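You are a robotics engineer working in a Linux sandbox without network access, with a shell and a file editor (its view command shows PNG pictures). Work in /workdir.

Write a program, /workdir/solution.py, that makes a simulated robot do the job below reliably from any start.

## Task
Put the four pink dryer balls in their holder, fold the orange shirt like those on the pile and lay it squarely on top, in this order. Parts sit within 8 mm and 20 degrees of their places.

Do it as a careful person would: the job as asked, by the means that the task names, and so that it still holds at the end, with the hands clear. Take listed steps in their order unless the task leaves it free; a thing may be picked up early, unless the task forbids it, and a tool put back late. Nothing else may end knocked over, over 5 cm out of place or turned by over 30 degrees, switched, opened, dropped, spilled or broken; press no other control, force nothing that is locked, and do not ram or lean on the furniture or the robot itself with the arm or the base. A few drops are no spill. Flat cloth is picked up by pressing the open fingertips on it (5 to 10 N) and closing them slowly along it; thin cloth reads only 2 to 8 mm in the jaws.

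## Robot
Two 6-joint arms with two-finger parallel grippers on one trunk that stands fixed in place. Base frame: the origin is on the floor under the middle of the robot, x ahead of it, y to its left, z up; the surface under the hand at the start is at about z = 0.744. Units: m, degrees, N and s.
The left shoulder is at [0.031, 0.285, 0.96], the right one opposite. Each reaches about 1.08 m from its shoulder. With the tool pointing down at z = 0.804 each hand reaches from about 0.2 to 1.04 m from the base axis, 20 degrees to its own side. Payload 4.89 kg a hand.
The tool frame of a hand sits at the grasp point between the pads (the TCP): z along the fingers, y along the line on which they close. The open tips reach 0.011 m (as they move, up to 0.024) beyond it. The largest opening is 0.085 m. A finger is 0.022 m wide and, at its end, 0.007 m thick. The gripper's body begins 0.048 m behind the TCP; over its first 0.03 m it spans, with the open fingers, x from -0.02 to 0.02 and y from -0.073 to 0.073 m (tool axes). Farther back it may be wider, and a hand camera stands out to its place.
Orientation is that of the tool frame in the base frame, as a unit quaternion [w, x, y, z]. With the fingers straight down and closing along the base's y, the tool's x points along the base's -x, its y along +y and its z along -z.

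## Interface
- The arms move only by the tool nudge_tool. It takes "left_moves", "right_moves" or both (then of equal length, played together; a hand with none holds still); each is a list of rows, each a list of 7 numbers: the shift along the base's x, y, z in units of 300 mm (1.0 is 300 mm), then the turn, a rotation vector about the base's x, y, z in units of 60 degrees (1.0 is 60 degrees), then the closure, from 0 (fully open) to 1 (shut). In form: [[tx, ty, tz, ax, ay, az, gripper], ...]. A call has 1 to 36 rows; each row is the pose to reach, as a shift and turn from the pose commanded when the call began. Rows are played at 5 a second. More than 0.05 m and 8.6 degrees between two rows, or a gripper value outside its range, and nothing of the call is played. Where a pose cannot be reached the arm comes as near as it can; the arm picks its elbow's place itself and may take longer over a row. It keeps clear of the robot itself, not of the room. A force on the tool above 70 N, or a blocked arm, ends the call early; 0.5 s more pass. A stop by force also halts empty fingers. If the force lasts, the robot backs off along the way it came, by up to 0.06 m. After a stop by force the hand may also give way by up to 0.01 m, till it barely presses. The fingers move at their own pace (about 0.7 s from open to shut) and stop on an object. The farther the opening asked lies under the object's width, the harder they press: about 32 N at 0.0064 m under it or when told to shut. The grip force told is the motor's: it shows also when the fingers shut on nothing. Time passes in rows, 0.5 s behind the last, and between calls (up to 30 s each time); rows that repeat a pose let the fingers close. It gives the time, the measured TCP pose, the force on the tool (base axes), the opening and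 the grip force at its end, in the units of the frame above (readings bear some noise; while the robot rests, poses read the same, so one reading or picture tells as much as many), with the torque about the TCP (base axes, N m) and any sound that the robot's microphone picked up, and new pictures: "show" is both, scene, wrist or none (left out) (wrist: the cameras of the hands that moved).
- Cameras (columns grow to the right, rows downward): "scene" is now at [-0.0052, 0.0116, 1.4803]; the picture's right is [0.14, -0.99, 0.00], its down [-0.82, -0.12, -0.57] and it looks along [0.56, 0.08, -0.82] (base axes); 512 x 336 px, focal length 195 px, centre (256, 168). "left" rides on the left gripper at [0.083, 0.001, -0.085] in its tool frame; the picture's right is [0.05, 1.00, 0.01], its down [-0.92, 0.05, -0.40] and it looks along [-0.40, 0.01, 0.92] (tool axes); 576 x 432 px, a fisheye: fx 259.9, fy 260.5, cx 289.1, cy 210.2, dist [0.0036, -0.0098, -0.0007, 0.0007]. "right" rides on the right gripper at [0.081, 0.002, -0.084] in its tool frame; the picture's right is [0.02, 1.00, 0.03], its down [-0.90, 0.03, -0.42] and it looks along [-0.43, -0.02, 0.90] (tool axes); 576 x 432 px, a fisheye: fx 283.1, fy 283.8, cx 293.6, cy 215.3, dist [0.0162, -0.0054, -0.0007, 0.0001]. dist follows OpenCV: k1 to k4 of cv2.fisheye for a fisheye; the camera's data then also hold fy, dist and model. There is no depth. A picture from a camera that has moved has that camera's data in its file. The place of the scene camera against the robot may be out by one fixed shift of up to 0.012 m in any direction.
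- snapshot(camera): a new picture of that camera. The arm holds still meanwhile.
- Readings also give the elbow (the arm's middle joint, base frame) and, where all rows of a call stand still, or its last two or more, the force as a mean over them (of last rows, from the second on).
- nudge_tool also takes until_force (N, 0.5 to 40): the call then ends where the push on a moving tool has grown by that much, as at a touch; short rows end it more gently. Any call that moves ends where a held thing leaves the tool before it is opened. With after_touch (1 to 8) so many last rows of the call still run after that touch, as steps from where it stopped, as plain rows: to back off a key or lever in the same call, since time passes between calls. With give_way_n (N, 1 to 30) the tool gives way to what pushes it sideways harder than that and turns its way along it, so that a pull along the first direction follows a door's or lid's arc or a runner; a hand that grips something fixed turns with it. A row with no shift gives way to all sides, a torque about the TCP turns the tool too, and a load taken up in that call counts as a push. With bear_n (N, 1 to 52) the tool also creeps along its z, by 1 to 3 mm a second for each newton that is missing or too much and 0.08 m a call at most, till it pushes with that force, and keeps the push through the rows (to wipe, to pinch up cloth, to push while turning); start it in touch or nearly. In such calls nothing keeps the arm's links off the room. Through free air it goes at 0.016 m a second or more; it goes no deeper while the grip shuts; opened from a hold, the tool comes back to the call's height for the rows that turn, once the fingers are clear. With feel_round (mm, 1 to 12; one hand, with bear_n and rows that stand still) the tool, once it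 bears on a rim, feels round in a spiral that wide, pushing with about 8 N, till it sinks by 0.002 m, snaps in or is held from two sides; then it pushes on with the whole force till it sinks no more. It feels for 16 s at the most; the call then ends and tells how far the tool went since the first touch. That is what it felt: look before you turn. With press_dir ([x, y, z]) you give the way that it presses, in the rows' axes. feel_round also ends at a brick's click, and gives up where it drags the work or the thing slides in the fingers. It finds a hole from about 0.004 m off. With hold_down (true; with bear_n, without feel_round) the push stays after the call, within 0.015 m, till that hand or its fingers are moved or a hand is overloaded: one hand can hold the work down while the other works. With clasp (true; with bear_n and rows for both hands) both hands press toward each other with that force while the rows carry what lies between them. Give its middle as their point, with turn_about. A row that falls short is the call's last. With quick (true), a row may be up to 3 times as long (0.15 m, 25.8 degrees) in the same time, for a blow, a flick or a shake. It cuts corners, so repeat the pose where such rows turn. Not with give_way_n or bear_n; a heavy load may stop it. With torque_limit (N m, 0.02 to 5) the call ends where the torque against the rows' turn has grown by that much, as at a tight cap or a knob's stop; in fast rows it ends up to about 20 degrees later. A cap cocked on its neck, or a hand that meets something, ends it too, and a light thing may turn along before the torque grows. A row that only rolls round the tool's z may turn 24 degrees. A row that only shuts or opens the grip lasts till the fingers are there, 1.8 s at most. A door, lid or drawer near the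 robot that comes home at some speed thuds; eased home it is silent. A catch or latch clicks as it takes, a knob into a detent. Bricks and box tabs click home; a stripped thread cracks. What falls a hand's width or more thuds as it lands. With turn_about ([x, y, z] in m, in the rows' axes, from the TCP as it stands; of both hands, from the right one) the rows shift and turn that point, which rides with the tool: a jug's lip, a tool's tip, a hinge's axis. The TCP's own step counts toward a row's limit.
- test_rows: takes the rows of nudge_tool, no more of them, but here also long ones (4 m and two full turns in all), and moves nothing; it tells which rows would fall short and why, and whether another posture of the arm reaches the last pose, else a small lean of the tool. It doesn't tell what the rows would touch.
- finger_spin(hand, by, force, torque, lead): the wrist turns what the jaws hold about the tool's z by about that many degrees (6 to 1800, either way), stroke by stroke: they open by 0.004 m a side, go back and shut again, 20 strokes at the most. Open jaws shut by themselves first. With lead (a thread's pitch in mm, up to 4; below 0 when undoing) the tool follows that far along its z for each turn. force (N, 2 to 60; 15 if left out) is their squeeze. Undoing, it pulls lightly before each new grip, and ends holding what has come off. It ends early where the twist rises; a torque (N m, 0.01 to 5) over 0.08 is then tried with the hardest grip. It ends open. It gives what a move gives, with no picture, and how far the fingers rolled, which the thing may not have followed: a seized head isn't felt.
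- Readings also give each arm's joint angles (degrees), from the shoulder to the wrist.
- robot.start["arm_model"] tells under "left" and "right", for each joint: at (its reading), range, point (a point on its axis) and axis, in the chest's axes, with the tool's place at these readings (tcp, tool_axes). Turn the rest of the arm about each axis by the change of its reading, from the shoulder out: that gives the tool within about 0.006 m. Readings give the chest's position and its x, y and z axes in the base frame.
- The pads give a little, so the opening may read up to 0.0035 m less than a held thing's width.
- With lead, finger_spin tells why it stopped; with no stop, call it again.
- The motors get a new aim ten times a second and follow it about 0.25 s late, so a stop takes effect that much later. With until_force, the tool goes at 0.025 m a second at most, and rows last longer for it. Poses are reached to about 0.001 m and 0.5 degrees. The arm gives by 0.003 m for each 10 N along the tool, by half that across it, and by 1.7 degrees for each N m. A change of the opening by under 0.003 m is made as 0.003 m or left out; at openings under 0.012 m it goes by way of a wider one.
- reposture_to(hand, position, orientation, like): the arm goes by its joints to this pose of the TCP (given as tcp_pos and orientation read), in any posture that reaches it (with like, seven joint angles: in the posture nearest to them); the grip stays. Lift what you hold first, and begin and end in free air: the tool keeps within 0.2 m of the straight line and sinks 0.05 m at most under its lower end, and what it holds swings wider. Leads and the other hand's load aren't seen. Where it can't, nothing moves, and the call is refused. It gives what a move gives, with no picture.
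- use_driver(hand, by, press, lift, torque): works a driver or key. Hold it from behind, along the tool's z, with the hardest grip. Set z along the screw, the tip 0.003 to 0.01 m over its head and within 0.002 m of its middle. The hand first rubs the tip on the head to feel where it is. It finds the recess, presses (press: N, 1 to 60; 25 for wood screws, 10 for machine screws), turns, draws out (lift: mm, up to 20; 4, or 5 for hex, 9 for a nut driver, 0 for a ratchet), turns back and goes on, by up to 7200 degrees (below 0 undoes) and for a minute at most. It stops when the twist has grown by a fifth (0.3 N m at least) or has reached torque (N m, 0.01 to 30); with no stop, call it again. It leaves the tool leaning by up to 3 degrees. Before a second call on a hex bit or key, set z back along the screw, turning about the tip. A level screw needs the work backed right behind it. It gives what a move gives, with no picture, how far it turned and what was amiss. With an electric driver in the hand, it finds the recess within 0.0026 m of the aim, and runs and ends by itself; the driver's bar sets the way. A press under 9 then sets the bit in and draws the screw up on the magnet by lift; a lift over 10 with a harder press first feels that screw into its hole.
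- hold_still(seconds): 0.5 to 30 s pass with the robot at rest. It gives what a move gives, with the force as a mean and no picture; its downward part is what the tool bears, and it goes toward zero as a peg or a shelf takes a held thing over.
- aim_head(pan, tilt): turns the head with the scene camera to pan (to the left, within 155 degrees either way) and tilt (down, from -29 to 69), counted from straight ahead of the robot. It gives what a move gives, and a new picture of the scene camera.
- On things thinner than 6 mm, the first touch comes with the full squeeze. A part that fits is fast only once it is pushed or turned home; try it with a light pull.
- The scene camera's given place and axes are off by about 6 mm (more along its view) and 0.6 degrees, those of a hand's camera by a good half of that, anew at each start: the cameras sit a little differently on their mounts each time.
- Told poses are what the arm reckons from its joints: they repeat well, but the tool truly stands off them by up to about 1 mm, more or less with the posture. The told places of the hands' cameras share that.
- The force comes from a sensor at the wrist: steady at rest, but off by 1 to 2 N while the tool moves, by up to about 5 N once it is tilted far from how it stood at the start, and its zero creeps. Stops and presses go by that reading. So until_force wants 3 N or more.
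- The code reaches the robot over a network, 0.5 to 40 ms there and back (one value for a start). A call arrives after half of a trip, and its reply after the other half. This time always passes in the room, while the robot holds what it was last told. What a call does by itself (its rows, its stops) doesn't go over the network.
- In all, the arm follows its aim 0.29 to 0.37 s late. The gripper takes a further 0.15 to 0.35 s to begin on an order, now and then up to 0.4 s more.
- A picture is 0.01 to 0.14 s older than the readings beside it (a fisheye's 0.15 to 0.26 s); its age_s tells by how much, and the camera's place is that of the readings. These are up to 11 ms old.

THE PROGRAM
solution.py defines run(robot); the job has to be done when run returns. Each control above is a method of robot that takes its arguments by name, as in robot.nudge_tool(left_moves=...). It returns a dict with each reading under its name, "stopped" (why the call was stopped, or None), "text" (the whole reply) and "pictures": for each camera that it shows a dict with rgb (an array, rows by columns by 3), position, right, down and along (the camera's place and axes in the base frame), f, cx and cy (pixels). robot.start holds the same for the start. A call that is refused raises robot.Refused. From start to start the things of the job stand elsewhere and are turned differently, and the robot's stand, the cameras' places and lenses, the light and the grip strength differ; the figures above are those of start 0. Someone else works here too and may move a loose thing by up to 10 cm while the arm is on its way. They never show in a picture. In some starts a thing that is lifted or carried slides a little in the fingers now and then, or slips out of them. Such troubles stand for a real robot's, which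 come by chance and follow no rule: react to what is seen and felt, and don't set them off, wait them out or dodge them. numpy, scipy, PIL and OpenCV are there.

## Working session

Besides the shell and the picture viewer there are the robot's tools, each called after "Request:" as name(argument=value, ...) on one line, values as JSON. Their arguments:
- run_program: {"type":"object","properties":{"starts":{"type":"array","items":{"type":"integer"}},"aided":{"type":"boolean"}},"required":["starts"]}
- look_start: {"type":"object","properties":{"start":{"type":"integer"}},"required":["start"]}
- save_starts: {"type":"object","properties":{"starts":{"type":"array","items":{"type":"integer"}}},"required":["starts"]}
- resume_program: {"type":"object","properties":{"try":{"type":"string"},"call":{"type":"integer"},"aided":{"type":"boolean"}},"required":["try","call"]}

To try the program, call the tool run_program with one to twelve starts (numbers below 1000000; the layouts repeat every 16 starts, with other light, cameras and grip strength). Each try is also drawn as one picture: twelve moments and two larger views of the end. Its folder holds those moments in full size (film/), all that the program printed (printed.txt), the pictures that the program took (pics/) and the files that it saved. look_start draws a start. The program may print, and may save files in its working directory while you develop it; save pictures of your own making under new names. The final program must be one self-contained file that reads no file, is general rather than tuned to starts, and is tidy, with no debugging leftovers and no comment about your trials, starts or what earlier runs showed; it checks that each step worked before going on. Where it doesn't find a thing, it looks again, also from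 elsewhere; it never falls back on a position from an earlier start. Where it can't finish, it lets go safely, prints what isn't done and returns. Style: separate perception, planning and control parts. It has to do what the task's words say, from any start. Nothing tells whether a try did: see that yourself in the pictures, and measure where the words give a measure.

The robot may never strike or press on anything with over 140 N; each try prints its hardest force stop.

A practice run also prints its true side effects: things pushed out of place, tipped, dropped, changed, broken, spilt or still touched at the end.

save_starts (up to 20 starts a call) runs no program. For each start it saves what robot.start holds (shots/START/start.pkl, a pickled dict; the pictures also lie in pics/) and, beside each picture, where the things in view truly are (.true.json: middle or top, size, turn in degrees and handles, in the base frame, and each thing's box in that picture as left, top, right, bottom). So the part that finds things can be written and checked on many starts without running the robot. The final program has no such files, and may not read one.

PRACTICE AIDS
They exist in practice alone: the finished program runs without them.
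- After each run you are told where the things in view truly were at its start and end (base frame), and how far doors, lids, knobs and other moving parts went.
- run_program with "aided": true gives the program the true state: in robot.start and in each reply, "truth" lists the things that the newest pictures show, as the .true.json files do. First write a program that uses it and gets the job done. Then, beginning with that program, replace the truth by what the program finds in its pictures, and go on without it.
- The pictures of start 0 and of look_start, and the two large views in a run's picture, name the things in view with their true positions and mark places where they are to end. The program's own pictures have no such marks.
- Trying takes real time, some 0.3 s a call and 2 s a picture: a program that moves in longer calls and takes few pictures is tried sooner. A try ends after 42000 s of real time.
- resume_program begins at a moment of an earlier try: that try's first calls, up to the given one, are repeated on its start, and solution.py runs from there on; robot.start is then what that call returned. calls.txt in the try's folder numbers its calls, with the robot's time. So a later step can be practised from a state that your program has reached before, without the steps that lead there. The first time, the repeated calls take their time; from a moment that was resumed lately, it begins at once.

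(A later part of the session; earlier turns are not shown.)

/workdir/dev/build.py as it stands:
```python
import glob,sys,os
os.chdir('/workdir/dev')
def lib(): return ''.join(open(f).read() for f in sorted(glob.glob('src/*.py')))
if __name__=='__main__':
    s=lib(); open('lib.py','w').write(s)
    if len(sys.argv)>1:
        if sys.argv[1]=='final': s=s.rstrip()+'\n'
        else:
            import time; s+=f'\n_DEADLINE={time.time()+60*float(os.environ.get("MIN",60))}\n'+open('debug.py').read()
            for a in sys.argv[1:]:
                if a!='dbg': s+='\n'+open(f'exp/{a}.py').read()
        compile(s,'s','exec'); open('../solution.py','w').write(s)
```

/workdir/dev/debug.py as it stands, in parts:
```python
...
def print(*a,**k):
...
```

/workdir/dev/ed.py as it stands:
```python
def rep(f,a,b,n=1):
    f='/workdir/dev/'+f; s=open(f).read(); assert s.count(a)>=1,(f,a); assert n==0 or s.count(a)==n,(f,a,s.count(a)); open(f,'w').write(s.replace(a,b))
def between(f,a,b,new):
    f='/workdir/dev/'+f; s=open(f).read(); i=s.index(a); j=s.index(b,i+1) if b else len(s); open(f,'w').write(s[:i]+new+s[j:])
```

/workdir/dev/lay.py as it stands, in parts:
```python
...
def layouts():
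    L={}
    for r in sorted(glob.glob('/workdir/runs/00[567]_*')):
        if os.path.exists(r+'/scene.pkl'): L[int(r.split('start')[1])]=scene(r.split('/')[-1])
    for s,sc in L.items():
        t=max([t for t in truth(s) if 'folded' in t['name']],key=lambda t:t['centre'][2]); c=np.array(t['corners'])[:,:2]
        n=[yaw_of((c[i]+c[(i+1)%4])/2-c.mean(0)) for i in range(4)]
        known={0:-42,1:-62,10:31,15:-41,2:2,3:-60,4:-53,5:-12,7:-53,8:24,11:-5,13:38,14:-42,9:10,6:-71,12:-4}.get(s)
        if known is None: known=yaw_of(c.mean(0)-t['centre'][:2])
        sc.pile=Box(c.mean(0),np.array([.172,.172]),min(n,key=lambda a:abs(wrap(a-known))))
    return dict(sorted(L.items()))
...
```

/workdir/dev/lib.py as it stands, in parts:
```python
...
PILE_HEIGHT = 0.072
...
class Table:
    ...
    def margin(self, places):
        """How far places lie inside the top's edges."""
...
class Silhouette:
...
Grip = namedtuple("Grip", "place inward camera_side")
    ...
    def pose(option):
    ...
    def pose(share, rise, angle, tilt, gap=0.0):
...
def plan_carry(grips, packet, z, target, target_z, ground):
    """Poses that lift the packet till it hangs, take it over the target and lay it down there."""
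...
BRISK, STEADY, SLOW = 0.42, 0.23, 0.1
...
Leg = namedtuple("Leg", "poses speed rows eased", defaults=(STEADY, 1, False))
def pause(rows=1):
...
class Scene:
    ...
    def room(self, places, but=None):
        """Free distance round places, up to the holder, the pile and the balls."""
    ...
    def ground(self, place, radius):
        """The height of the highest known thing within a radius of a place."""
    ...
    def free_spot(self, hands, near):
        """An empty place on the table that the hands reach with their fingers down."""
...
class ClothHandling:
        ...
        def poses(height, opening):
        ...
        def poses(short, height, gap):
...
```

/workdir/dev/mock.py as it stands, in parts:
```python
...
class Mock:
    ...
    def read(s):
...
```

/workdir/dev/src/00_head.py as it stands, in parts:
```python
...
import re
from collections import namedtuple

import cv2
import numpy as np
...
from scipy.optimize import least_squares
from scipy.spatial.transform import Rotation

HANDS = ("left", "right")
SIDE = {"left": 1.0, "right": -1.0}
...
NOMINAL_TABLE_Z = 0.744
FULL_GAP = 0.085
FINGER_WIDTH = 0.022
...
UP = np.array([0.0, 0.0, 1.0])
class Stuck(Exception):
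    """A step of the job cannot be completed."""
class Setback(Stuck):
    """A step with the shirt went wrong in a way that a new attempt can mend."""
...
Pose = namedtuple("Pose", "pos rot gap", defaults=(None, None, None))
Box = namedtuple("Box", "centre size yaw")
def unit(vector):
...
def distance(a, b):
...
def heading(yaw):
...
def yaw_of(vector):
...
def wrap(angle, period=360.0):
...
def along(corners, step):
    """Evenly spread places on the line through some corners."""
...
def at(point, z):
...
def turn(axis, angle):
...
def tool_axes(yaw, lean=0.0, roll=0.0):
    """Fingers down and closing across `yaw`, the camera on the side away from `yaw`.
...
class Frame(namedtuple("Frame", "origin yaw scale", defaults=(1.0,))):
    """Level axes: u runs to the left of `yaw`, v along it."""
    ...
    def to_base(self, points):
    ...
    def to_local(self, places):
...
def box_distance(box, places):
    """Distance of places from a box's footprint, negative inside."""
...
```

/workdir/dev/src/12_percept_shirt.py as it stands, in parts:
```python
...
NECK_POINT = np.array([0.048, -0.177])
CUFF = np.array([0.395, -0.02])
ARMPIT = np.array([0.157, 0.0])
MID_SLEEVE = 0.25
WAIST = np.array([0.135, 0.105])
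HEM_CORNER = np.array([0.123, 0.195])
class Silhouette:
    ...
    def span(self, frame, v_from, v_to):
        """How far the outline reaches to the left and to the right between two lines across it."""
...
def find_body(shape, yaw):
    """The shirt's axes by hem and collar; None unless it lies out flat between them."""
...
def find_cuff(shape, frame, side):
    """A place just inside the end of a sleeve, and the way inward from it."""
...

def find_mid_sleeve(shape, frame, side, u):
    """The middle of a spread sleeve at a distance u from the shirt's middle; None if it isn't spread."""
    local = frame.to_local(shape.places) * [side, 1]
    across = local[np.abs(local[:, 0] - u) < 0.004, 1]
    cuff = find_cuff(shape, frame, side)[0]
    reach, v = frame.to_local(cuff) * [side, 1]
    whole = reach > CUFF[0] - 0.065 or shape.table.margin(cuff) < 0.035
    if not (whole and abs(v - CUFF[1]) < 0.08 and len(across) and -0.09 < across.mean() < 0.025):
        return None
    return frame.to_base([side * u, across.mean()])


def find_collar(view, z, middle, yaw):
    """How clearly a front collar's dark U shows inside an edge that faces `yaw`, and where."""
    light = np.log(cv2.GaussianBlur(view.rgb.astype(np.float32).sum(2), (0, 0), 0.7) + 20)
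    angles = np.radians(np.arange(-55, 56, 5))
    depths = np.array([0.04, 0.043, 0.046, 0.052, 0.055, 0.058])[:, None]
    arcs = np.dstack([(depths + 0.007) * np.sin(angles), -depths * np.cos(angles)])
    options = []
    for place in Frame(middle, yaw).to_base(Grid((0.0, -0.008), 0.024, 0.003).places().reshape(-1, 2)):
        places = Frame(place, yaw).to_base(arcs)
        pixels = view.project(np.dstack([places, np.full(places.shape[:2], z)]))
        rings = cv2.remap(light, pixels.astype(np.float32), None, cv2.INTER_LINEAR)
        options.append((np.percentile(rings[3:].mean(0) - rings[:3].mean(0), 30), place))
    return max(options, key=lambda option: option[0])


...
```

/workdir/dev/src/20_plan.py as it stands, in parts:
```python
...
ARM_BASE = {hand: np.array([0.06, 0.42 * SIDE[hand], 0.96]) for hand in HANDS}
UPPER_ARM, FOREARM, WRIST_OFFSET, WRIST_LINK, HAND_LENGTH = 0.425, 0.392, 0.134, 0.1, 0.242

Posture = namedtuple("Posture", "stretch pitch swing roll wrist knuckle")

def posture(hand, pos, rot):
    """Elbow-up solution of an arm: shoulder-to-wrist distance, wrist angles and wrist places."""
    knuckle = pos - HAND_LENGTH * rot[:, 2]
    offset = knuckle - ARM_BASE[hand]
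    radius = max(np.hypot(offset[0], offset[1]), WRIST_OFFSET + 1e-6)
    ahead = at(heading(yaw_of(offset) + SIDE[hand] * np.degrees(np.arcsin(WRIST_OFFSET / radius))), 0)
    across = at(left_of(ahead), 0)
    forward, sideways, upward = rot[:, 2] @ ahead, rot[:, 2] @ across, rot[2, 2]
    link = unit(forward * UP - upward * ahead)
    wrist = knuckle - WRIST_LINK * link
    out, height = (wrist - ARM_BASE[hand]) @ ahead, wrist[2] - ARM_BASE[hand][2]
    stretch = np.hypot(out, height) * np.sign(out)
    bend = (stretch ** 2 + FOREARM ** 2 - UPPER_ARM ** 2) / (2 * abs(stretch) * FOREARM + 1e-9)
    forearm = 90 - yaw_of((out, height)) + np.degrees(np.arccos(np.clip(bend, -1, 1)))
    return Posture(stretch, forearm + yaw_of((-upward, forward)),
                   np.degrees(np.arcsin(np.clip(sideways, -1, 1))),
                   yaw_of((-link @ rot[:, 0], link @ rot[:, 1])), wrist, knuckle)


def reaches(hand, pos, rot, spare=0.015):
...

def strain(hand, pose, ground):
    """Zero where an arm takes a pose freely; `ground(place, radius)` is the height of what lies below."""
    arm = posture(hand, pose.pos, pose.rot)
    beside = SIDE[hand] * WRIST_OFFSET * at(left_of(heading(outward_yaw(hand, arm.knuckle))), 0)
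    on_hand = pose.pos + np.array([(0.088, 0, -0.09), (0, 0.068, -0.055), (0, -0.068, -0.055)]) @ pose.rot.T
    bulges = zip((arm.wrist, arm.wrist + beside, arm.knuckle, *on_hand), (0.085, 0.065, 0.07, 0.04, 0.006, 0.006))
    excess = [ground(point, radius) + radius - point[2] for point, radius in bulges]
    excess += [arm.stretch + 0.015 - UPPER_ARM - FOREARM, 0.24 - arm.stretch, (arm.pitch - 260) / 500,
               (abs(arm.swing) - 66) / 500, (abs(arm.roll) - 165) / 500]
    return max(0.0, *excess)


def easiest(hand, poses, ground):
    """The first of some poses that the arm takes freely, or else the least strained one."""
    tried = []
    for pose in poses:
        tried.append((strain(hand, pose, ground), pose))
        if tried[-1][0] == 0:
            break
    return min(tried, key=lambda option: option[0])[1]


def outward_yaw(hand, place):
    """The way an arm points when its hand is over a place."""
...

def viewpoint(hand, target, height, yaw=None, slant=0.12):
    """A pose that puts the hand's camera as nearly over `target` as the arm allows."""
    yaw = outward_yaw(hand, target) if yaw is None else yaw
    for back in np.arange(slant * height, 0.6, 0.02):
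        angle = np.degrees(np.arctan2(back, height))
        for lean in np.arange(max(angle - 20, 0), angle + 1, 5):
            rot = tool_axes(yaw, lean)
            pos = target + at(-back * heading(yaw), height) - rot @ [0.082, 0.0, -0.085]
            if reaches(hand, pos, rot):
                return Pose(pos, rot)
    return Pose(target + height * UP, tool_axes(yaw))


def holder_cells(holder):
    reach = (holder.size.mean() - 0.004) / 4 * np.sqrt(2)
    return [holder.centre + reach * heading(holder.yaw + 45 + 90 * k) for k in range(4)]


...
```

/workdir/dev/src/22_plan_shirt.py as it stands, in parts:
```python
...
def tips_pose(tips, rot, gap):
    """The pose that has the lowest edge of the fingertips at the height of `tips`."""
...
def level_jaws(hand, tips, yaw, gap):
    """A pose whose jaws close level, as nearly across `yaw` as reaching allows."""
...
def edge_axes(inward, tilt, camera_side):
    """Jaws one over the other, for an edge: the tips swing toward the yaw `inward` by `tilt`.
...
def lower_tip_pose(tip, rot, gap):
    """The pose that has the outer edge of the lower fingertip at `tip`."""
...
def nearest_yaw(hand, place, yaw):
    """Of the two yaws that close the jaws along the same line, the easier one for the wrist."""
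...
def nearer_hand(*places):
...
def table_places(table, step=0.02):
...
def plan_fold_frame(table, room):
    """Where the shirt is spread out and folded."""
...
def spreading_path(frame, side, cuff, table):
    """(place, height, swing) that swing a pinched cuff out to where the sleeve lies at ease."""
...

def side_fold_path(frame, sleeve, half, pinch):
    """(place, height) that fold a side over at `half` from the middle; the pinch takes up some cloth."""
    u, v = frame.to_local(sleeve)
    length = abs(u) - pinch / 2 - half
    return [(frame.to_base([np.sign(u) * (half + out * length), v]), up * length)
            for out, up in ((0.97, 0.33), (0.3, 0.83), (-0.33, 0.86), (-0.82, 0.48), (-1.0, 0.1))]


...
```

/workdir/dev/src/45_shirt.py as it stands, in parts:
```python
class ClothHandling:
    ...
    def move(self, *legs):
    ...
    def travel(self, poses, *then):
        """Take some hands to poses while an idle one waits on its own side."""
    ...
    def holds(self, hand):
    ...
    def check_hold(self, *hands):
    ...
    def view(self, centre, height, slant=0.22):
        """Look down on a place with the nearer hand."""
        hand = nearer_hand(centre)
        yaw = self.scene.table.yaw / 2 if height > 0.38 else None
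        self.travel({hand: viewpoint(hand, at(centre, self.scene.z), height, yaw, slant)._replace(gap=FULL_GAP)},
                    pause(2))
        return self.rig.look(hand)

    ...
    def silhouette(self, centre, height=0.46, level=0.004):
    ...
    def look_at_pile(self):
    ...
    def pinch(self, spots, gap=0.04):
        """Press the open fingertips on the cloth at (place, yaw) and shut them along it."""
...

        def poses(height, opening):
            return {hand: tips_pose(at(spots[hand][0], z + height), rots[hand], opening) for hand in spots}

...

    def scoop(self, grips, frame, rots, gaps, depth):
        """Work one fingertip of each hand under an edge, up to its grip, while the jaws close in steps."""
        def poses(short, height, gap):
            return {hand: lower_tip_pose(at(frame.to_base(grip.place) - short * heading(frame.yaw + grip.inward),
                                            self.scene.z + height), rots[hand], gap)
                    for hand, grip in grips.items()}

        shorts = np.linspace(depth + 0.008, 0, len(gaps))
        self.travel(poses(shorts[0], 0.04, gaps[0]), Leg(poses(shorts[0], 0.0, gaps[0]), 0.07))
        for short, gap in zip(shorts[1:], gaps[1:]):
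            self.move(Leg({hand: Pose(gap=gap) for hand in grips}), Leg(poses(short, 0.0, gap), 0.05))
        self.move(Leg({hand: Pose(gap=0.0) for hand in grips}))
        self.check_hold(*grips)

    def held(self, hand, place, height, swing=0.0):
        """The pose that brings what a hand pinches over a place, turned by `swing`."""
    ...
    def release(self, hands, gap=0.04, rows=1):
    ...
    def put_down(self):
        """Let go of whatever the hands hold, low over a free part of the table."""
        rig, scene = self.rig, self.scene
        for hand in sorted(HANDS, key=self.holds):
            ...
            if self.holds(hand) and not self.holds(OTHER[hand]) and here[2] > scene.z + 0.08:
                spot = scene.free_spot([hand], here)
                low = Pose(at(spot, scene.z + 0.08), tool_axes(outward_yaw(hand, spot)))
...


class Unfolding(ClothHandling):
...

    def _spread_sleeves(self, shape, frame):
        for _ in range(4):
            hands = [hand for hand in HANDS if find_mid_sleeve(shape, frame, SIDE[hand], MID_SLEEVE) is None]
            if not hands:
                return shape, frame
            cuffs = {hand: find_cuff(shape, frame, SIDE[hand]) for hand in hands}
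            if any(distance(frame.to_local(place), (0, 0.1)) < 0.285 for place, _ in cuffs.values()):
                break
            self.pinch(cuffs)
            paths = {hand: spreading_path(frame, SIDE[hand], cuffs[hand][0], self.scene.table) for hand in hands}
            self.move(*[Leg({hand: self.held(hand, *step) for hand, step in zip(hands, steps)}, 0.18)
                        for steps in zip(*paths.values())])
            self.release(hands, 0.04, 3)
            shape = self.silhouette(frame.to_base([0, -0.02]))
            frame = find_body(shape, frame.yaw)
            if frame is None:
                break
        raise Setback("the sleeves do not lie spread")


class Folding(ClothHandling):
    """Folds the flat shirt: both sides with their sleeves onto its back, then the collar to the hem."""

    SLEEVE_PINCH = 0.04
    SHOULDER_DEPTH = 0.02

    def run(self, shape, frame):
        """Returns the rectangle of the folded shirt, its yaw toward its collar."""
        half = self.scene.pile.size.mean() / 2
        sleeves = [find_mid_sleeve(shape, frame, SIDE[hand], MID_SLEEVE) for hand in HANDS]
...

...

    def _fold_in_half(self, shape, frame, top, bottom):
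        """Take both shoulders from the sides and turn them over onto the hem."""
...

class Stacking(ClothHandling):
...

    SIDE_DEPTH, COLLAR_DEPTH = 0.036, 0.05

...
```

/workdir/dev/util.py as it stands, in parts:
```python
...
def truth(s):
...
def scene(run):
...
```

View /workdir/pics/m.png

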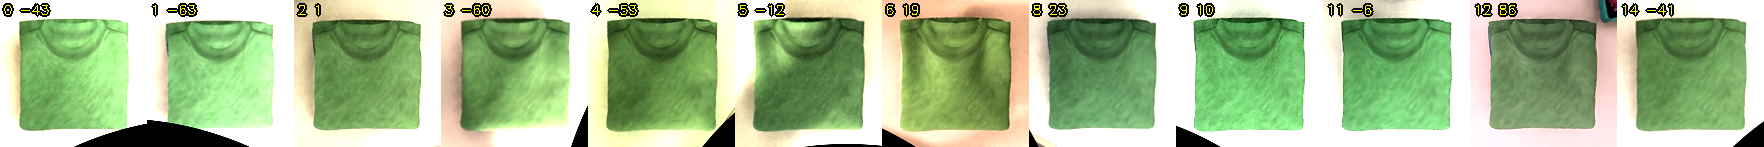

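```bash
cd /workdir/dev && python3 - <<'E'
from ed import *
between('lay.py',"        known={0:","        sc.pile=Box","""        P=sorted([np.array(t['centre']) for t in truth(s) if 'folded' in t['name']],key=lambda p:-p[2]); known=yaw_of(P[1]-P[0])-82
""")
f='src/20_plan.py'
rep(f,'"stretch pitch swing roll wrist knuckle")','"stretch pitch swing roll inner wrist knuckle")')
rep(f,"yaw_of((-link @ rot[:, 0], link @ rot[:, 1])), wrist, knuckle)","yaw_of((-link @ rot[:, 0], link @ rot[:, 1])), -SIDE[hand] * across, wrist, knuckle)")
between(f,'def strain(hand, pose, ground):','def easiest','''def arm_links(hand, pose):
    """Points along the middle of an arm: its upper arm, its forearm and its hand."""
    arm, base = posture(hand, pose.pos, pose.rot), ARM_BASE[hand]
    forearm_end = arm.wrist - WRIST_OFFSET * arm.inner
    chord = unit(forearm_end - base)
    out = np.clip((arm.stretch ** 2 + UPPER_ARM ** 2 - FOREARM ** 2) / (2 * abs(arm.stretch)), 0, UPPER_ARM)
    elbow = base + out * chord + np.sqrt(UPPER_ARM ** 2 - out ** 2) * unit(UP - chord[2] * chord)
    aside = SHOULDER_OFFSET * arm.inner
    palm, camera = pose.pos + np.array([(0, 0, -0.1), (0.07, 0, -0.1)]) @ pose.rot.T
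    return (along([base - 0.15 * UP, base, base + aside, elbow + aside, elbow], 0.04),
            along([elbow, forearm_end, arm.wrist], 0.03), along([arm.wrist, arm.knuckle, palm, camera], 0.03))


def strain(hand, pose, ground):
    """Zero where an arm takes a pose freely; `ground(place, radius)` is the height of what lies below."""
    arm = posture(hand, pose.pos, pose.rot)
    on_hand = pose.pos + np.array([(0.088, 0, -0.09), (0, 0.068, -0.055), (0, -0.068, -0.055)]) @ pose.rot.T
    bulges = zip((arm.wrist, arm.wrist - WRIST_OFFSET * arm.inner, arm.knuckle, *on_hand),
                 (0.085, 0.065, 0.07, 0.04, 0.006, 0.006))
    excess = [ground(point, radius) + radius - point[2] for point, radius in bulges]
    excess += [arm.stretch + 0.015 - UPPER_ARM - FOREARM, 0.2 - arm.stretch, (arm.pitch - 260) / 500,
               (abs(arm.swing) - 66) / 500, (abs(arm.roll) - 165) / 500]
    if arm.stretch < 0.4:
        upper_arm, _, end = arm_links(hand, pose)
        excess += [SELF_CLEARANCE - cdist(upper_arm, end).min(), TRUNK_FRONT - end[:, 0].min()]
    return max(0.0, *excess)


def clash(poses):
    """Zero where the two arms keep clear of each other."""
    if len(poses) < 2:
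        return 0.0
    return max(0.0, ARM_CLEARANCE - cdist(*(np.vstack(arm_links(*item)) for item in poses.items())).min())


''')
rep(f,"UPPER_ARM, FOREARM, WRIST_OFFSET, WRIST_LINK, HAND_LENGTH = 0.425, 0.392, 0.134, 0.1, 0.242",
"""UPPER_ARM, FOREARM, WRIST_LINK, HAND_LENGTH = 0.425, 0.392, 0.1, 0.242
SHOULDER_OFFSET, WRIST_OFFSET = 0.138, 0.134
SELF_CLEARANCE, ARM_CLEARANCE, TRUNK_FRONT = 0.17, 0.15, 0.2""")
rep('src/00_head.py',"from scipy.spatial.transform","from scipy.spatial.distance import cdist\nfrom scipy.spatial.transform")
E
python3 build.py; python3 - <<'E'
import sys; sys.path.insert(0,'/workdir/dev')
from lay import *
print({s:(sc.pile.centre.round(2).tolist(),round(sc.pile.yaw)) for s,sc in layouts().items()})
for s,tcp in ((0,(.377,-.422,1.008)),(6,(.324,-.409,.996)),(2,None),(5,None),(9,None),(11,None)):
    sc=scene(f'011_start{s}'); L=open(f'/workdir/runs/011_start{s}/log.txt').read()
    g=[eval(x) for x in re.findall(r'side_grip (.*)',L)][2:4]; gr={h:Grip(np.array(a[0]),a[1],a[2]) for h,a in zip(HANDS,g)}
    b=[eval(x) for x in re.findall(r'rectangle (.*)',L)][1]; B=Box(np.array(b[0]),np.array(b[1]),b[2])
    import lib; lib.SELF_CLEARANCE=0; lib.TRUNK_FRONT=-1
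    P=sum(plan_carry(gr,B,sc.z,sc.pile._replace(size=B.size),sc.z+.072,sc.ground),[])
    k=int(np.argmin([distance(p['right'].pos,tcp) for p in P])) if tcp else len(P)-3
    for p in P[k-2:k+1:2] if tcp else P[k:k+1]:
        A={h:arm_links(h,p[h]) for h in HANDS}; r=posture('right',*p['right'][:2])
        print(s,p['right'].pos.round(3),'self',cdist(A['right'][0],A['right'][2]).min().round(3),'knuckle',r.knuckle.round(2),'wrist',r.wrist.round(2),'str',round(r.stretch,2),'L-hand vs R',[cdist(A['left'][2],x).min().round(3).item() for x in A['right']],'L-fore',[cdist(A['left'][1],x).min().round(3).item() for x in A['right']])
E
```

```text
{0: ([0.49, -0.46], -46), 1: ([0.28, -0.74], -66), 2: ([0.63, -0.4], -3), 3: ([0.56, -0.22], -63), 4: ([0.67, -0.38], -56), 5: ([0.66, -0.36], -15), 6: ([0.39, -0.33], 16), 7: ([0.52, -0.34], -57), 8: ([0.49, -0.55], 20), 9: ([0.62, -0.42], 6), 10: ([0.58, -0.39], 27), 11: ([0.62, -0.42], -10), 12: ([0.8, -0.32], 83), 13: ([0.51, -0.5], 33), 14: ([0.68, -0.33], -44), 15: ([0.64, -0.08], -44)}
0 [ 0.381 -0.404  1.007] self 0.098 knuckle [ 0.2  -0.5   1.14] wrist [ 0.19 -0.42  1.19] str 0.23 L-hand vs R [0.281, 0.39, 0.288] L-fore [0.302, 0.41, 0.404]
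0 [ 0.372 -0.425  1.007] self 0.088 knuckle [ 0.19 -0.52  1.14] wrist [ 0.19 -0.44  1.2 ] str 0.24 L-hand vs R [0.252, 0.389, 0.288] L-fore [0.268, 0.37, 0.406]
6 [ 0.336 -0.386  0.997] self 0.153 knuckle [ 0.29 -0.6   1.1 ] wrist [ 0.27 -0.56  1.18] str 0.31 L-hand vs R [0.145, 0.363, 0.294] L-fore [0.281, 0.447, 0.453]
6 [ 0.324 -0.408  0.997] self 0.163 knuckle [ 0.29 -0.63  1.1 ] wrist [ 0.27 -0.58  1.19] str 0.32 L-hand vs R [0.126, 0.346, 0.294] L-fore [0.27, 0.436, 0.454]
2 [ 0.528 -0.479  0.963] self 0.332 knuckle [ 0.43 -0.68  1.06] wrist [ 0.38 -0.62  1.13] str 0.4 L-hand vs R [0.277, 0.396, 0.303] L-fore [0.317, 0.531, 0.452]
5 [ 0.54  -0.425  0.954] self 0.261 knuckle [ 0.4  -0.6   1.05] wrist [ 0.34 -0.53  1.09] str 0.29 L-hand vs R [0.338, 0.385, 0.286] L-fore [0.398, 0.519, 0.437]
9 [ 0.517 -0.521  0.976] self 0.366 knuckle [ 0.45 -0.73  1.08] wrist [ 0.41 -0.68  1.16] str 0.46 L-hand vs R [0.155, 0.382, 0.258] L-fore [0.167, 0.53, 0.417]
11 [ 0.502 -0.487  0.978] self 0.309 knuckle [ 0.38 -0.67  1.08] wrist [ 0.34 -0.61  1.14] str 0.36 L-hand vs R [0.252, 0.399, 0.291] L-fore [0.306, 0.538, 0.445]
```

View /workdir/runs/011_start6/film/11_299s.png

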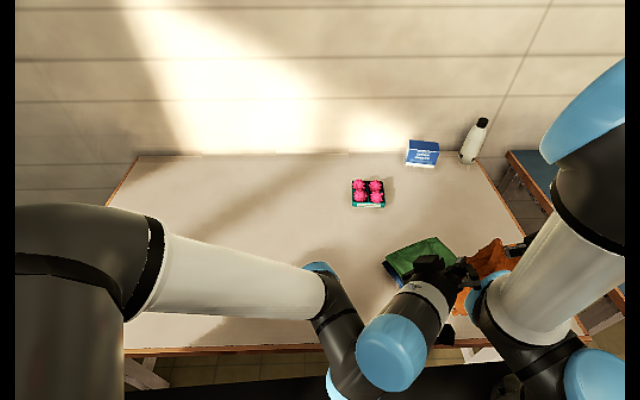

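```bash
cd /workdir/dev && cp -r src src_011 && python3 - <<'E'
from ed import *
f='src/20_plan.py'
rep(f,"= 0.17, 0.15, 0.2","= 0.14, 0.16, 0.19")
between(f,'def viewpoint(','def holder_cells','''def viewpoint(hand, target, height, yaw=None, slant=0.12, spare=0):
    """A pose that puts the hand's camera as nearly over `target` as the arm allows.

    `spare` degrees more of the picture are kept for what lies on the near side of it.
    """
    yaw = outward_yaw(hand, target) if yaw is None else yaw
    for back in np.arange(slant * height, 0.6, 0.02):
        angle = np.degrees(np.arctan2(back, height))
        for lean in np.arange(min(max(angle - 20, 0), angle - spare), angle - spare + 1, 5):
            rot = tool_axes(yaw, lean)
            pos = target + at(-back * heading(yaw), height) - rot @ [0.082, 0.0, -0.085]
            if reaches(hand, pos, rot):
                return Pose(pos, rot)
    return Pose(target + height * UP, tool_axes(yaw))


''')
f='src/12_percept_shirt.py'
rep(f,"CUFF = np.array([0.395, -0.02])","CUFF = np.array([0.395, -0.04])")
rep(f,"MID_SLEEVE = 0.25\n","")
between(f,'def find_mid_sleeve','def find_collar','''def sleeve_spread(shape, frame, side):
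    """Whether a sleeve lies out to its side up to the cuff."""
    cuff = find_cuff(shape, frame, side)[0]
    reach, v = frame.to_local(cuff) * [side, 1]
    return (reach > CUFF[0] - 0.06 or shape.table.margin(cuff) < 0.035) and abs(v - CUFF[1]) < 0.06


def find_sleeve_end(shape, frame, side):
    """A place to pinch near the outer end of a spread sleeve, short of a cuff that lies bent."""
    local = frame.to_local(shape.places[shape.table.margin(shape.places) > 0.01]) * [side, 1]
    u = local[:, 0].max() - 0.032
    across = local[np.abs(local[:, 0] - u) < 0.003, 1]
    return frame.to_base([side * u, max(across.mean(), across.max() - 0.025)])


''')
f='src/22_plan_shirt.py'
between(f,'def side_fold_path',None,'''def turning_path(start, end, floor):
    """(place, height) of the arc that folds cloth over, halfway between two places."""
    middle, radius = (start + end) / 2, distance(start, end) / 2
    return [(middle + out * (start - middle), floor + up * radius)
            for out, up in ((0.94, 0.33), (0.3, 0.84), (-0.33, 0.87), (-0.82, 0.48), (-1.0, 0.05))]


# Where a sleeve that lies across the back is turned toward the hem: a point on the crease, its normal.
SLEEVE_CREASE = np.array([-0.05, 0.0]), heading(34)


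def side_fold_path(frame, sleeve_end, half, pinch):
    """(place, height, swing) that fold a side over at `half` from the middle and lay its sleeve along it."""
    local = frame.to_local(sleeve_end)
    mirror = np.array([np.sign(local[0]), 1])
    start = local * mirror - [pinch / 2, 0]
    across = np.array([2 * half - start[0], start[1]])
    steps = [(*step, 0.0) for step in turning_path(start, across, 0.008)]
    point, normal = SLEEVE_CREASE
    beyond = (point - across) @ normal
    if beyond > 0.035:
        steps += [(*step, -68 * share * mirror[0]) for step, share
                  in zip(turning_path(across, across + 2 * beyond * normal, 0.012), (0.1, 0.4, 0.7, 0.95, 1.0))]
    return [(frame.to_base(place * mirror), height, swing) for place, height, swing in steps]


class Grip(namedtuple("Grip", "place inward camera_side slew", defaults=(0.0,))):
    """A hold on an edge of the folded shirt, in the shirt's axes; the fingers point `slew` off `inward`."""

    def tip(self, frame, z, short=0.0):
        return at(frame.to_base(self.place) - short * heading(frame.yaw + self.inward), z)

    def axes(self, frame, tilt, droop):
        """The tool's axes, with the cloth sloping down from the fingers by `droop`."""
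        return (turn(at(-frame.axes[0], 0), droop)
                @ edge_axes(frame.yaw + self.inward + self.slew, tilt, self.camera_side))


def grip_pose(hand, grip, frame, z, gap, ground, tilt, roll=None):
    """The pose for a grip, as near to `tilt` as the arm allows.

    `roll` turns the jaws about the fingers, as far as the wrist lets it; it is given as the
    angle and the wrist's roll to be expected there.
    """
    tip = grip.tip(frame, z)

    def pose(option):
        rot = grip.axes(frame, *option)
        if roll:
            rot = rot @ turn(UP, roll[0])
            wrist = roll[1] + wrap(posture(hand, *tips_pose(tip, rot, gap)[:2]).roll - roll[1])
            rot = rot @ turn(UP, np.clip(wrist, -160, 160) - wrist)
        return lower_tip_pose(tip, rot, gap) if gap else tips_pose(tip, rot, gap)

    options = [(angle, droop) for angle in range(tilt, 27, -4) for droop in range(0, 51, 5)]
    options.sort(key=lambda option: tilt - option[0] + 0.8 * option[1])
    return easiest(hand, map(pose, options), ground)


def side_grip(hand, place, frame, z, ground):
    """A grip from the side, pointing ahead no more than reaching needs."""
    grips = [Grip(np.array(place), -90 * SIDE[hand], -SIDE[hand], ahead * SIDE[hand]) for ahead in range(0, 61, 10)]

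    def cost(grip):
        pose = grip_pose(hand, grip, frame, z, 0.02, ground, 48)
        return 30 * strain(hand, pose, ground) - abs(pose.rot[2, 1]) + abs(pose.rot[2, 0]) + abs(grip.slew) / 300

    return min(grips, key=cost)


HalfFold = namedtuple("HalfFold", "grip rot path")


def plan_half_fold(hand, frame, u, start, end, z, ground):
    """A grip on a shoulder and the poses that turn it over, from v = `start` to v = `end`."""
    side = SIDE[hand]

    def middle_roll(camera_side):
        rot = edge_axes(frame.yaw - 90 * side, 48, camera_side) @ turn(UP, -90 * side)
        return posture(hand, at(frame.to_base([u, 0]), z + 0.15), rot).roll

    camera_side = min((1, -1), key=lambda option: abs(middle_roll(option)) - 10 * side * option)
    slew = side_grip(hand, (u, end), frame, z + 0.02, ground).slew

    def pose(share, rise, angle, tilt, gap=0.0):
        grip = Grip(np.array([u, start + share * (end - start)]), -90 * side, camera_side, share * slew)
        return grip_pose(hand, grip, frame, z + rise * (end - start), gap, ground, tilt,
                         roll=(-side * angle, middle_roll(camera_side) + side * (90 - angle)))

    steps = ((0.03, 0.14, 15, 40), (0.2, 0.34, 50, 44), (0.47, 0.45, 90, 48), (0.75, 0.4, 130, 48),
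             (0.93, 0.21, 165, 48), (1.0, 0.085, 180, 48))
    return HalfFold(Grip(np.array([u, start]), -90 * side, camera_side), pose(0, 0, 0, 36, 0.014).rot,
                    [pose(*step) for step in steps])


# How the held edge of a packet goes from hanging to lying: the shares of the packet's length
# by which it is back and up, and the best tilt and droop of the fingers there.
Stage = namedtuple("Stage", "back rise angles")
HANGING, SLOPING, LYING = Stage(1.0, 1.0, (40, 30)), Stage(0.25, 0.47, (50, 20)), Stage(0.0, 0.05, (50, 0))
PACKET_HEIGHT = 0.035

Carry = namedtuple("Carry", "strain rising crossing laying")


def holding_pose(grip, packet, z, stage, angles):
    """The pose of a hand that holds a packet at a stage of laying it on a surface at height z."""
    frame, length = Frame(packet.centre, packet.yaw), grip.place[1] + packet.size[0] / 2
    tip = grip._replace(place=grip.place - [0, stage.back * length]).tip(frame, z + stage.rise * length)
    return lower_tip_pose(tip, grip.axes(frame, *angles), 0.008)._replace(gap=0.0)


def holding_angles(grips, packet, z, stage, ground):
    """The tilt and droop of each hand, as near to the stage's as the arms allow."""
    def below(place, radius):
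        lying = stage is LYING and box_distance(packet, place) < radius - 0.01
        return max(ground(place, radius), lying * (z + PACKET_HEIGHT))

    def departure(angles):
        return distance(angles, stage.angles) ** 2

    def choices(hand):
        poses = {angles: holding_pose(grips[hand], packet, z, stage, angles)
                 for angles in product(range(0, 61, 10), range(-40, 61, 10))}
        strains = {angles: strain(hand, pose, below) for angles, pose in poses.items()}
        return [(angles, pose) for angles, pose in poses.items() if strains[angles] == min(strains.values())]

    tried = []
    for pair in sorted(product(*map(choices, grips)), key=lambda pair: sum(departure(angles) for angles, _ in pair))[:400]:
        angles, poses = (dict(zip(grips, part)) for part in zip(*pair))
        tried.append((clash(poses), angles))
        if tried[-1][0] == 0:
            break
    return min(tried, key=lambda option: option[0])[1]


def plan_carry(grips, packet, z, target, target_z, ground):
    """Poses that lift the packet till it hangs, take it over the target and lay it down there."""
    def box(share):
        return Box(packet.centre + share * (target.centre - packet.centre), packet.size,
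                   packet.yaw + share * wrap(target.yaw - packet.yaw))

    def poses(share, level, stage, angles=None):
        angles = angles or holding_angles(grips, box(share), level, stage, ground)
        return {hand: holding_pose(grip, box(share), level, stage, angles[hand]) for hand, grip in grips.items()}

    high, stations = max(z, target_z) + 0.03, (0.0, 0.6, 1.0)
    keys = [holding_angles(grips, box(share), high, HANGING, ground) for share in stations]
    shares = (1 - np.cos(np.linspace(0, np.pi, int(distance(packet.centre, target.centre) / 0.018) + 6))) / 2
    crossing = [poses(share, high, HANGING, {hand: [np.interp(share, stations, angle) for angle
                                                    in zip(*(key[hand] for key in keys))] for hand in grips})
                for share in shares]
    rising = [poses(0, z, SLOPING), crossing[0]]
    laying = [poses(1, target_z, HANGING, keys[-1]), poses(1, target_z, SLOPING), poses(1, target_z, LYING)]
    worst = max(max(clash(step), *(strain(*item, ground) for item in step.items()))
                for step in rising + crossing + laying)
    return Carry(worst, rising, crossing[1:], laying)


def collar_grip(hand, packet, depth, target):
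    """A grip on the middle of the collar's edge, with the wrist far from its limits."""
    def roll(side):
        return max(abs(posture(hand, at(box.centre, NOMINAL_TABLE_Z), edge_axes(box.yaw + 180, 50, side)).roll)
                   for box in (packet, target))
    return Grip(np.array([0.0, packet.size[0] / 2 - depth]), 180.0, min((1, -1), key=roll))


def stopovers(table, room, ground, packet, target, hand):
    """Free places on the table from which `hand` alone can take the packet by its collar, the best first."""
    places = table_places(table, 0.05)
    places = places[(room(places) > 0.17) & (table.margin(places) > 0.13)]
    for place in sorted(places, key=lambda place: distance(place, packet.centre)):
        box = Box(place, packet.size, packet.yaw + wrap(target.yaw - packet.yaw) / 2)
        lift = grip_pose(hand, collar_grip(hand, box, -0.03, target), Frame(place, box.yaw), table.z, FULL_GAP, ground, 48)
        if strain(hand, lift, ground) == 0 and abs(lift.rot[2, 1]) > 0.73:
            yield box


def plan_squaring(packet, pile):
    """A push that moves the packet over the pile's middle, as (from, to, yaw); None if it lies true.

    Only the three folded edges are firm enough to be pushed.
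    """
    frame, skew = Frame(pile.centre, pile.yaw), np.radians(abs(wrap(packet.yaw - pile.yaw)))
    offset = frame.to_local(packet.centre)
    outward = np.array(max([(1, 0), (-1, 0), (0, -1)], key=lambda way: offset @ way))
    if offset @ outward + 0.045 * skew < 0.009:
        return None
    half = np.abs(outward) @ packet.size[::-1] / 2 + FINGER_WIDTH / 2
    beside = offset - (offset @ outward) * outward - [0, 0.012 * abs(outward[0])]
    start = beside + (half + offset @ outward + 0.045 * skew + 0.014) * outward
    return frame.to_base(start), frame.to_base(beside + (half - 0.005) * outward), yaw_of(outward @ frame.axes)


''')
rep('src/00_head.py',"from collections import namedtuple\n","from collections import namedtuple\nfrom itertools import islice, product\n")
f='src/45_shirt.py'
rep(f,"height, yaw, slant)._replace","height, yaw, slant, 9)._replace")
rep(f,"spot = scene.free_spot([hand], here)","spot = scene.free_spot([hand], here[:2])")
between(f,'''        def poses(height, opening):''','    def scoop(','''        def poses(hands, height, opening):
            return {hand: tips_pose(at(spots[hand][0], z + height), rots[hand], opening) for hand in hands}

        self.yaws.update({hand: yaw_of(rot[:, 1]) - 90 for hand, rot in rots.items()})
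        self.travel(poses(spots, 0.04, gap), Leg(poses(spots, 0.0005, gap), 0.07), pause(1),
                    Leg(poses(spots, 0.001, 0.0), rows=3))
        empty = [hand for hand in spots if not self.holds(hand)]
        if empty:
            self.move(Leg(poses(empty, 0.025, 0.0), SLOW), Leg({hand: Pose(gap=gap + 0.02) for hand in empty}),
                      Leg(poses(empty, -0.0005, gap + 0.02), 0.05), pause(1), Leg(poses(empty, 0.0, 0.0), rows=6))
        self.check_hold(*spots)

''')
rep(f,'''            return {hand: lower_tip_pose(at(frame.to_base(grip.place) - short * heading(frame.yaw + grip.inward),
                                            self.scene.z + height), rots[hand], gap)
''','''            return {hand: lower_tip_pose(grip.tip(frame, self.scene.z + height, short), rots[hand], gap)
''')
between(f,'    def _spread_sleeves','class Folding','''    def _spread_sleeves(self, shape, frame):
        for _ in range(3):
            hands = [hand for hand in HANDS if not sleeve_spread(shape, frame, SIDE[hand])]
            if not hands:
                break
            cuffs = {hand: find_cuff(shape, frame, SIDE[hand]) for hand in hands}
            if any(distance(frame.to_local(place), (0, 0.1)) < 0.285 for place, _ in cuffs.values()):
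                break
            self.pinch(cuffs)
            paths = {hand: spreading_path(frame, SIDE[hand], cuffs[hand][0], self.scene.table) for hand in hands}
            self.move(*[Leg({hand: self.held(hand, *step) for hand, step in zip(hands, steps)}, 0.18)
                        for steps in zip(*paths.values())])
            self.release(hands, 0.04, 3)
            shape = self.silhouette(frame.to_base([0, -0.02]))
            frame = find_body(shape, frame.yaw)
            if frame is None:
                raise Setback("the shirt no longer lies flat")
        if min(np.abs(list(shape.span(frame, -0.11, 0.04).values()))) < 0.28:
            raise Setback("the sleeves do not lie spread")
        return shape, frame


''')
between(f,'''        half = self.scene.pile.size.mean() / 2''','    def _fold_in_half','''        half = self.scene.pile.size.mean() / 2 - self.BULGE
        ends = [find_sleeve_end(shape, frame, SIDE[hand]) for hand in HANDS]
        top, bottom = frame.scale * NECK_POINT[1], frame.scale * HEM_CORNER[1]
        frame = Frame(frame.origin, frame.yaw)
        for end in ends:
            self._fold_side(frame, end, half)
        shape = self.silhouette(frame.origin, 0.36, 0.01)
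        for _ in range(2):
            wide = [hand for hand, u in shape.span(frame, 0.15, 0.25).items() if abs(u) > half + 0.014]
            if not wide:
                break
            for hand in wide:
                self._fold_hem_corner(frame, shape.span(frame, bottom - 0.035, bottom - 0.015)[hand], bottom - 0.025)
            shape = self.silhouette(frame.origin, 0.36, 0.01)
        self._fold_in_half(shape, frame, top, bottom)
        return self.packet(Box(frame.to_base([0, bottom - half]), None, frame.yaw))

    def _fold_side(self, frame, sleeve_end, half):
        """Take the end of a sleeve to its mirror image, so that the side follows, and then toward the hem."""
        path = side_fold_path(frame, sleeve_end, half, self.SLEEVE_PINCH)
        hand = nearer_hand(sleeve_end, *(step[0] for step in path))
        self.pinch({hand: (sleeve_end, frame.yaw)}, self.SLEEVE_PINCH)
        self.move(*[Leg({hand: self.held(hand, *step)}, 0.2) for step in path[:5]], pause(1),
                  *[Leg({hand: self.held(hand, *step)}, 0.2) for step in path[5:]])
        self.check_hold(hand)
        self.release([hand], 0.035)

    def _fold_hem_corner(self, frame, edge, v):
        """Turn in a corner of the hem that has not followed its side."""
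        side = np.sign(edge)
        corner = frame.to_base([edge - side * 0.01, v])
        hand = nearer_hand(corner)
        self.pinch({hand: (corner, frame.yaw)}, 0.03)
        self.move(*[Leg({hand: self.held(hand, frame.to_base([side * u, v]), height)}, SLOW)
                    for u, height in ((0.09, 0.02), (self.HEM_TUCK + 0.015, 0.024), (self.HEM_TUCK, 0.01))])
        self.release([hand], 0.02)

''')
rep(f,"    SHOULDER_DEPTH = 0.02\n","    SHOULDER_DEPTH = 0.02\n    BULGE = 0.008\n    HEM_TUCK = 0.055\n")
between(f,'    SIDE_DEPTH, COLLAR_DEPTH =',None,'''    SIDE_DEPTH, COLLAR_DEPTH, COLLAR_YIELD = 0.03, 0.04, 0.016
    BEARABLE_STRAIN = 0.008

    def run(self, shape, packet):
        scene = self.scene
        pile, level = self.look_at_pile(), scene.z + PILE_HEIGHT
        grips = self._side_grips(shape, packet)
        carry = plan_carry(grips, packet, scene.z, pile, level, scene.ground)
        if carry.strain < self.BEARABLE_STRAIN:
            self._carry(carry, grips, self.SIDE_DEPTH, packet, pile, level)
        else:
            hand = nearer_hand(pile.centre)
            packet = self._hand_over(grips, packet, hand)
            grips = {hand: collar_grip(hand, packet, self.COLLAR_DEPTH, pile)}
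            target = pile._replace(centre=pile.centre + self.COLLAR_YIELD * heading(pile.yaw))
            self._carry(plan_carry(grips, packet, scene.z, target, level, scene.ground),
                        grips, self.COLLAR_DEPTH, packet, target, level)
        return self._square_up(pile, level)

    def _side_grips(self, shape, packet):
        frame, v = Frame(packet.centre, packet.yaw), packet.size[0] / 2 - 0.038
        edges = shape.span(frame, v - 0.01, v + 0.01)
        return {hand: side_grip(hand, (edges[hand] - SIDE[hand] * self.SIDE_DEPTH, v), frame,
                                self.scene.z, self.scene.ground) for hand in HANDS}

    def _hand_over(self, grips, packet, hand):
        """Lay the packet where the one hand that reaches the pile can take it."""
        scene = self.scene
        for box in islice(stopovers(scene.table, scene.room, scene.ground, packet, scene.pile, hand), 12):
            carry = plan_carry(grips, packet, scene.z, box, scene.z, scene.ground)
            if carry.strain < self.BEARABLE_STRAIN:
                self._carry(carry, grips, self.SIDE_DEPTH, packet, box, scene.z)
                return self.packet(box)[1]
        raise Stuck("the arms find no way to the pile")

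    def _carry(self, carry, grips, depth, packet, target, level):
        scene = self.scene
        frame = Frame(packet.centre, packet.yaw)
        rots = {hand: grip_pose(hand, grip, frame, scene.z, 0.024, scene.ground, 48).rot for hand, grip in grips.items()}
        self.scoop(grips, frame, rots, (0.08, 0.06, 0.042, 0.024), depth)
        self.move(*[Leg(poses, SLOW) for poses in carry.rising])
        self.check_hold(*grips)
        self.move(*[Leg(poses) for poses in carry.crossing], pause(1))
        self.check_hold(*grips)
        self.move(*[Leg(poses, 0.08) for poses in carry.laying])

        def opened(short, rise):
            rots = {hand: pose.rot for hand, pose in carry.laying[-1].items()}
            return {hand: lower_tip_pose(grip.tip(Frame(target.centre, target.yaw), level + rise, short), rots[hand], 0.036)
                    for hand, grip in grips.items()}

        self.move(Leg(opened(0.014, 0.007), 0.03), pause(1), Leg(opened(depth + 0.02, 0.016), 0.06),
                  Leg(opened(depth + 0.025, 0.08), 0.15))

    def _square_up(self, pile, level):
        """Pat the shirt's edges with the open fingers till it lies true on the pile."""
        hand = nearer_hand(pile.centre)
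        shape, packet = self.packet(pile, PILE_HEIGHT)
        for _ in range(4):
            push = plan_squaring(packet, pile)
            if push is None:
                break
            start, end, yaw = push
            rot = level_jaws(hand, at(start, level), nearest_yaw(hand, start, yaw), FULL_GAP).rot
            poses = [{hand: tips_pose(at(place, level + height), rot, FULL_GAP)}
                     for place, height in ((start, 0.07), (start, 0.002), (end, 0.002), (start, 0.004), (start, 0.07))]
            self.travel(poses[0], Leg(poses[1], SLOW), Leg(poses[2], 0.04), pause(1), Leg(poses[3], SLOW), Leg(poses[4]))
            shape, packet = self.packet(pile, PILE_HEIGHT)
        return shape, packet


''')
E
python3 build.py; cat > t6.py <<'E'
import time,cv2; from lay import *; import lib
_h=lib.holding_angles; log=[]
def H(*a):
    r=_h(*a); log.append('/'.join(f'{t},{d}' for t,d in r.values())); return r
lib.holding_angles=H
for s,sc in layouts().items():
    T=sc.table; G=plan_fold_frame(T,sc.room); t0=time.time(); log.clear()
    pk_=Box(G.to_base([0,.107]),np.array([.176,.176]),G.yaw); F=Frame(pk_.centre,G.yaw)
    gr={h:side_grip(h,(SIDE[h]*.054,.05),F,sc.z,sc.ground) for h in HANDS}
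    c=plan_carry(gr,pk_,sc.z,sc.pile,sc.z+.072,sc.ground); txt=f'{s} strain {c.strain:.3f} '+' '.join(log)
    if c.strain>.008:
        for so in islice(stopovers(T,sc.room,sc.ground,pk_,sc.pile,'right'),12):
            log.clear(); c=plan_carry(gr,pk_,sc.z,so,sc.z,sc.ground)
            if c.strain<.008: txt+=f'\n    stop{so.centre.round(2)} {so.yaw:.0f} '+' '.join(log); log.clear(); txt+=f" | {plan_carry({'right':collar_grip('right',so,.04,sc.pile)},so,sc.z,sc.pile,sc.z+.072,sc.ground).strain:.3f} "+' '.join(log); break
    print(txt,f't={time.time()-t0:.1f}')
E
python3 t6.py
```

```text
0 strain 0.025 40,30/40,30 40,30/40,30 40,30/40,10 50,20/50,20 50,20/50,0 40,30/50,0
    stop[0.63 0.13] -35 40,30/40,30 40,30/40,30 40,30/40,30 50,20/50,20 50,20/50,20 50,0/50,0 | 0.000 40,30 40,30 40,30 50,20 50,20 50,0 t=1.3
1 strain 0.128 40,30/40,30 40,30/40,30 30,60/10,-40 50,20/50,20 10,60/0,-40 10,60/0,-40
    stop[ 0.69 -0.28] -32 40,30/40,30 40,30/40,30 40,30/40,30 50,20/50,20 50,20/50,20 50,0/50,0 | 0.000 40,30 40,30 40,20 50,20 50,20 50,0 t=1.3
2 strain 0.000 40,30/40,30 40,30/40,30 40,30/40,30 50,20/50,20 50,20/50,20 50,0/50,0 t=0.4
3 strain 0.000 40,30/40,30 40,30/40,30 40,30/40,30 50,20/50,20 50,20/40,20 40,10/40,0 t=0.4
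4 strain 0.000 40,30/40,30 40,30/40,30 40,30/40,30 50,20/50,20 30,40/50,20 0,40/50,0 t=0.4
5 strain 0.000 40,30/40,30 40,30/40,30 40,30/40,30 50,20/50,20 50,20/50,20 50,0/50,0 t=0.4
6 strain 0.026 40,30/40,30 40,30/40,30 60,40/50,50 50,20/50,20 50,10/50,20 50,0/50,0
    stop[ 0.57 -0.  ] -7 40,30/40,30 40,30/40,30 40,30/40,30 50,20/50,20 50,20/50,20 50,0/50,0 | 0.000 40,30 40,30 40,30 50,20 50,20 50,0 t=1.7
7 strain 0.000 40,30/40,30 40,30/40,30 40,30/30,20 50,20/50,20 50,20/30,10 50,20/40,-10 t=0.4
8 strain 0.028 40,30/40,30 40,30/40,30 50,0/30,40 50,20/50,20 50,20/50,20 50,0/50,0
    stop[ 0.6  -0.12] 7 40,30/40,30 40,30/40,30 40,30/40,30 50,20/50,20 50,20/50,20 50,0/50,0 | 0.000 40,30 40,30 40,30 50,20 50,20 50,0 t=1.7
9 strain 0.000 40,30/40,30 40,30/40,30 40,30/40,30 50,20/50,20 50,20/50,20 50,0/50,0 t=0.4
10 strain 0.000 40,30/40,30 40,30/40,30 40,20/40,30 50,20/50,20 50,20/50,20 50,0/50,0 t=0.4
11 strain 0.000 40,30/40,30 40,30/40,30 40,30/40,30 50,20/50,20 50,20/50,20 50,0/50,0 t=0.4
12 strain 0.000 40,30/40,30 40,30/40,30 50,-30/10,30 50,20/50,20 60,20/20,20 50,0/20,0 t=0.3
13 strain 0.041 40,30/40,30 40,30/40,30 30,0/30,20 50,20/50,20 50,10/50,20 50,0/50,0
    stop[ 0.57 -0.11] 15 40,30/40,30 40,30/40,30 40,30/40,30 50,20/50,20 50,20/50,20 50,0/50,0 | 0.000 40,30 40,30 40,30 50,20 50,20 50,0 t=2.0
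14 strain 0.000 40,30/40,30 40,30/40,30 40,30/40,30 50,20/50,20 50,20/50,20 0,30/50,0 t=0.4
15 strain 0.000 40,30/40,30 40,30/40,30 40,30/40,30 50,20/50,20 50,20/50,20 50,0/50,0 t=0.4
```

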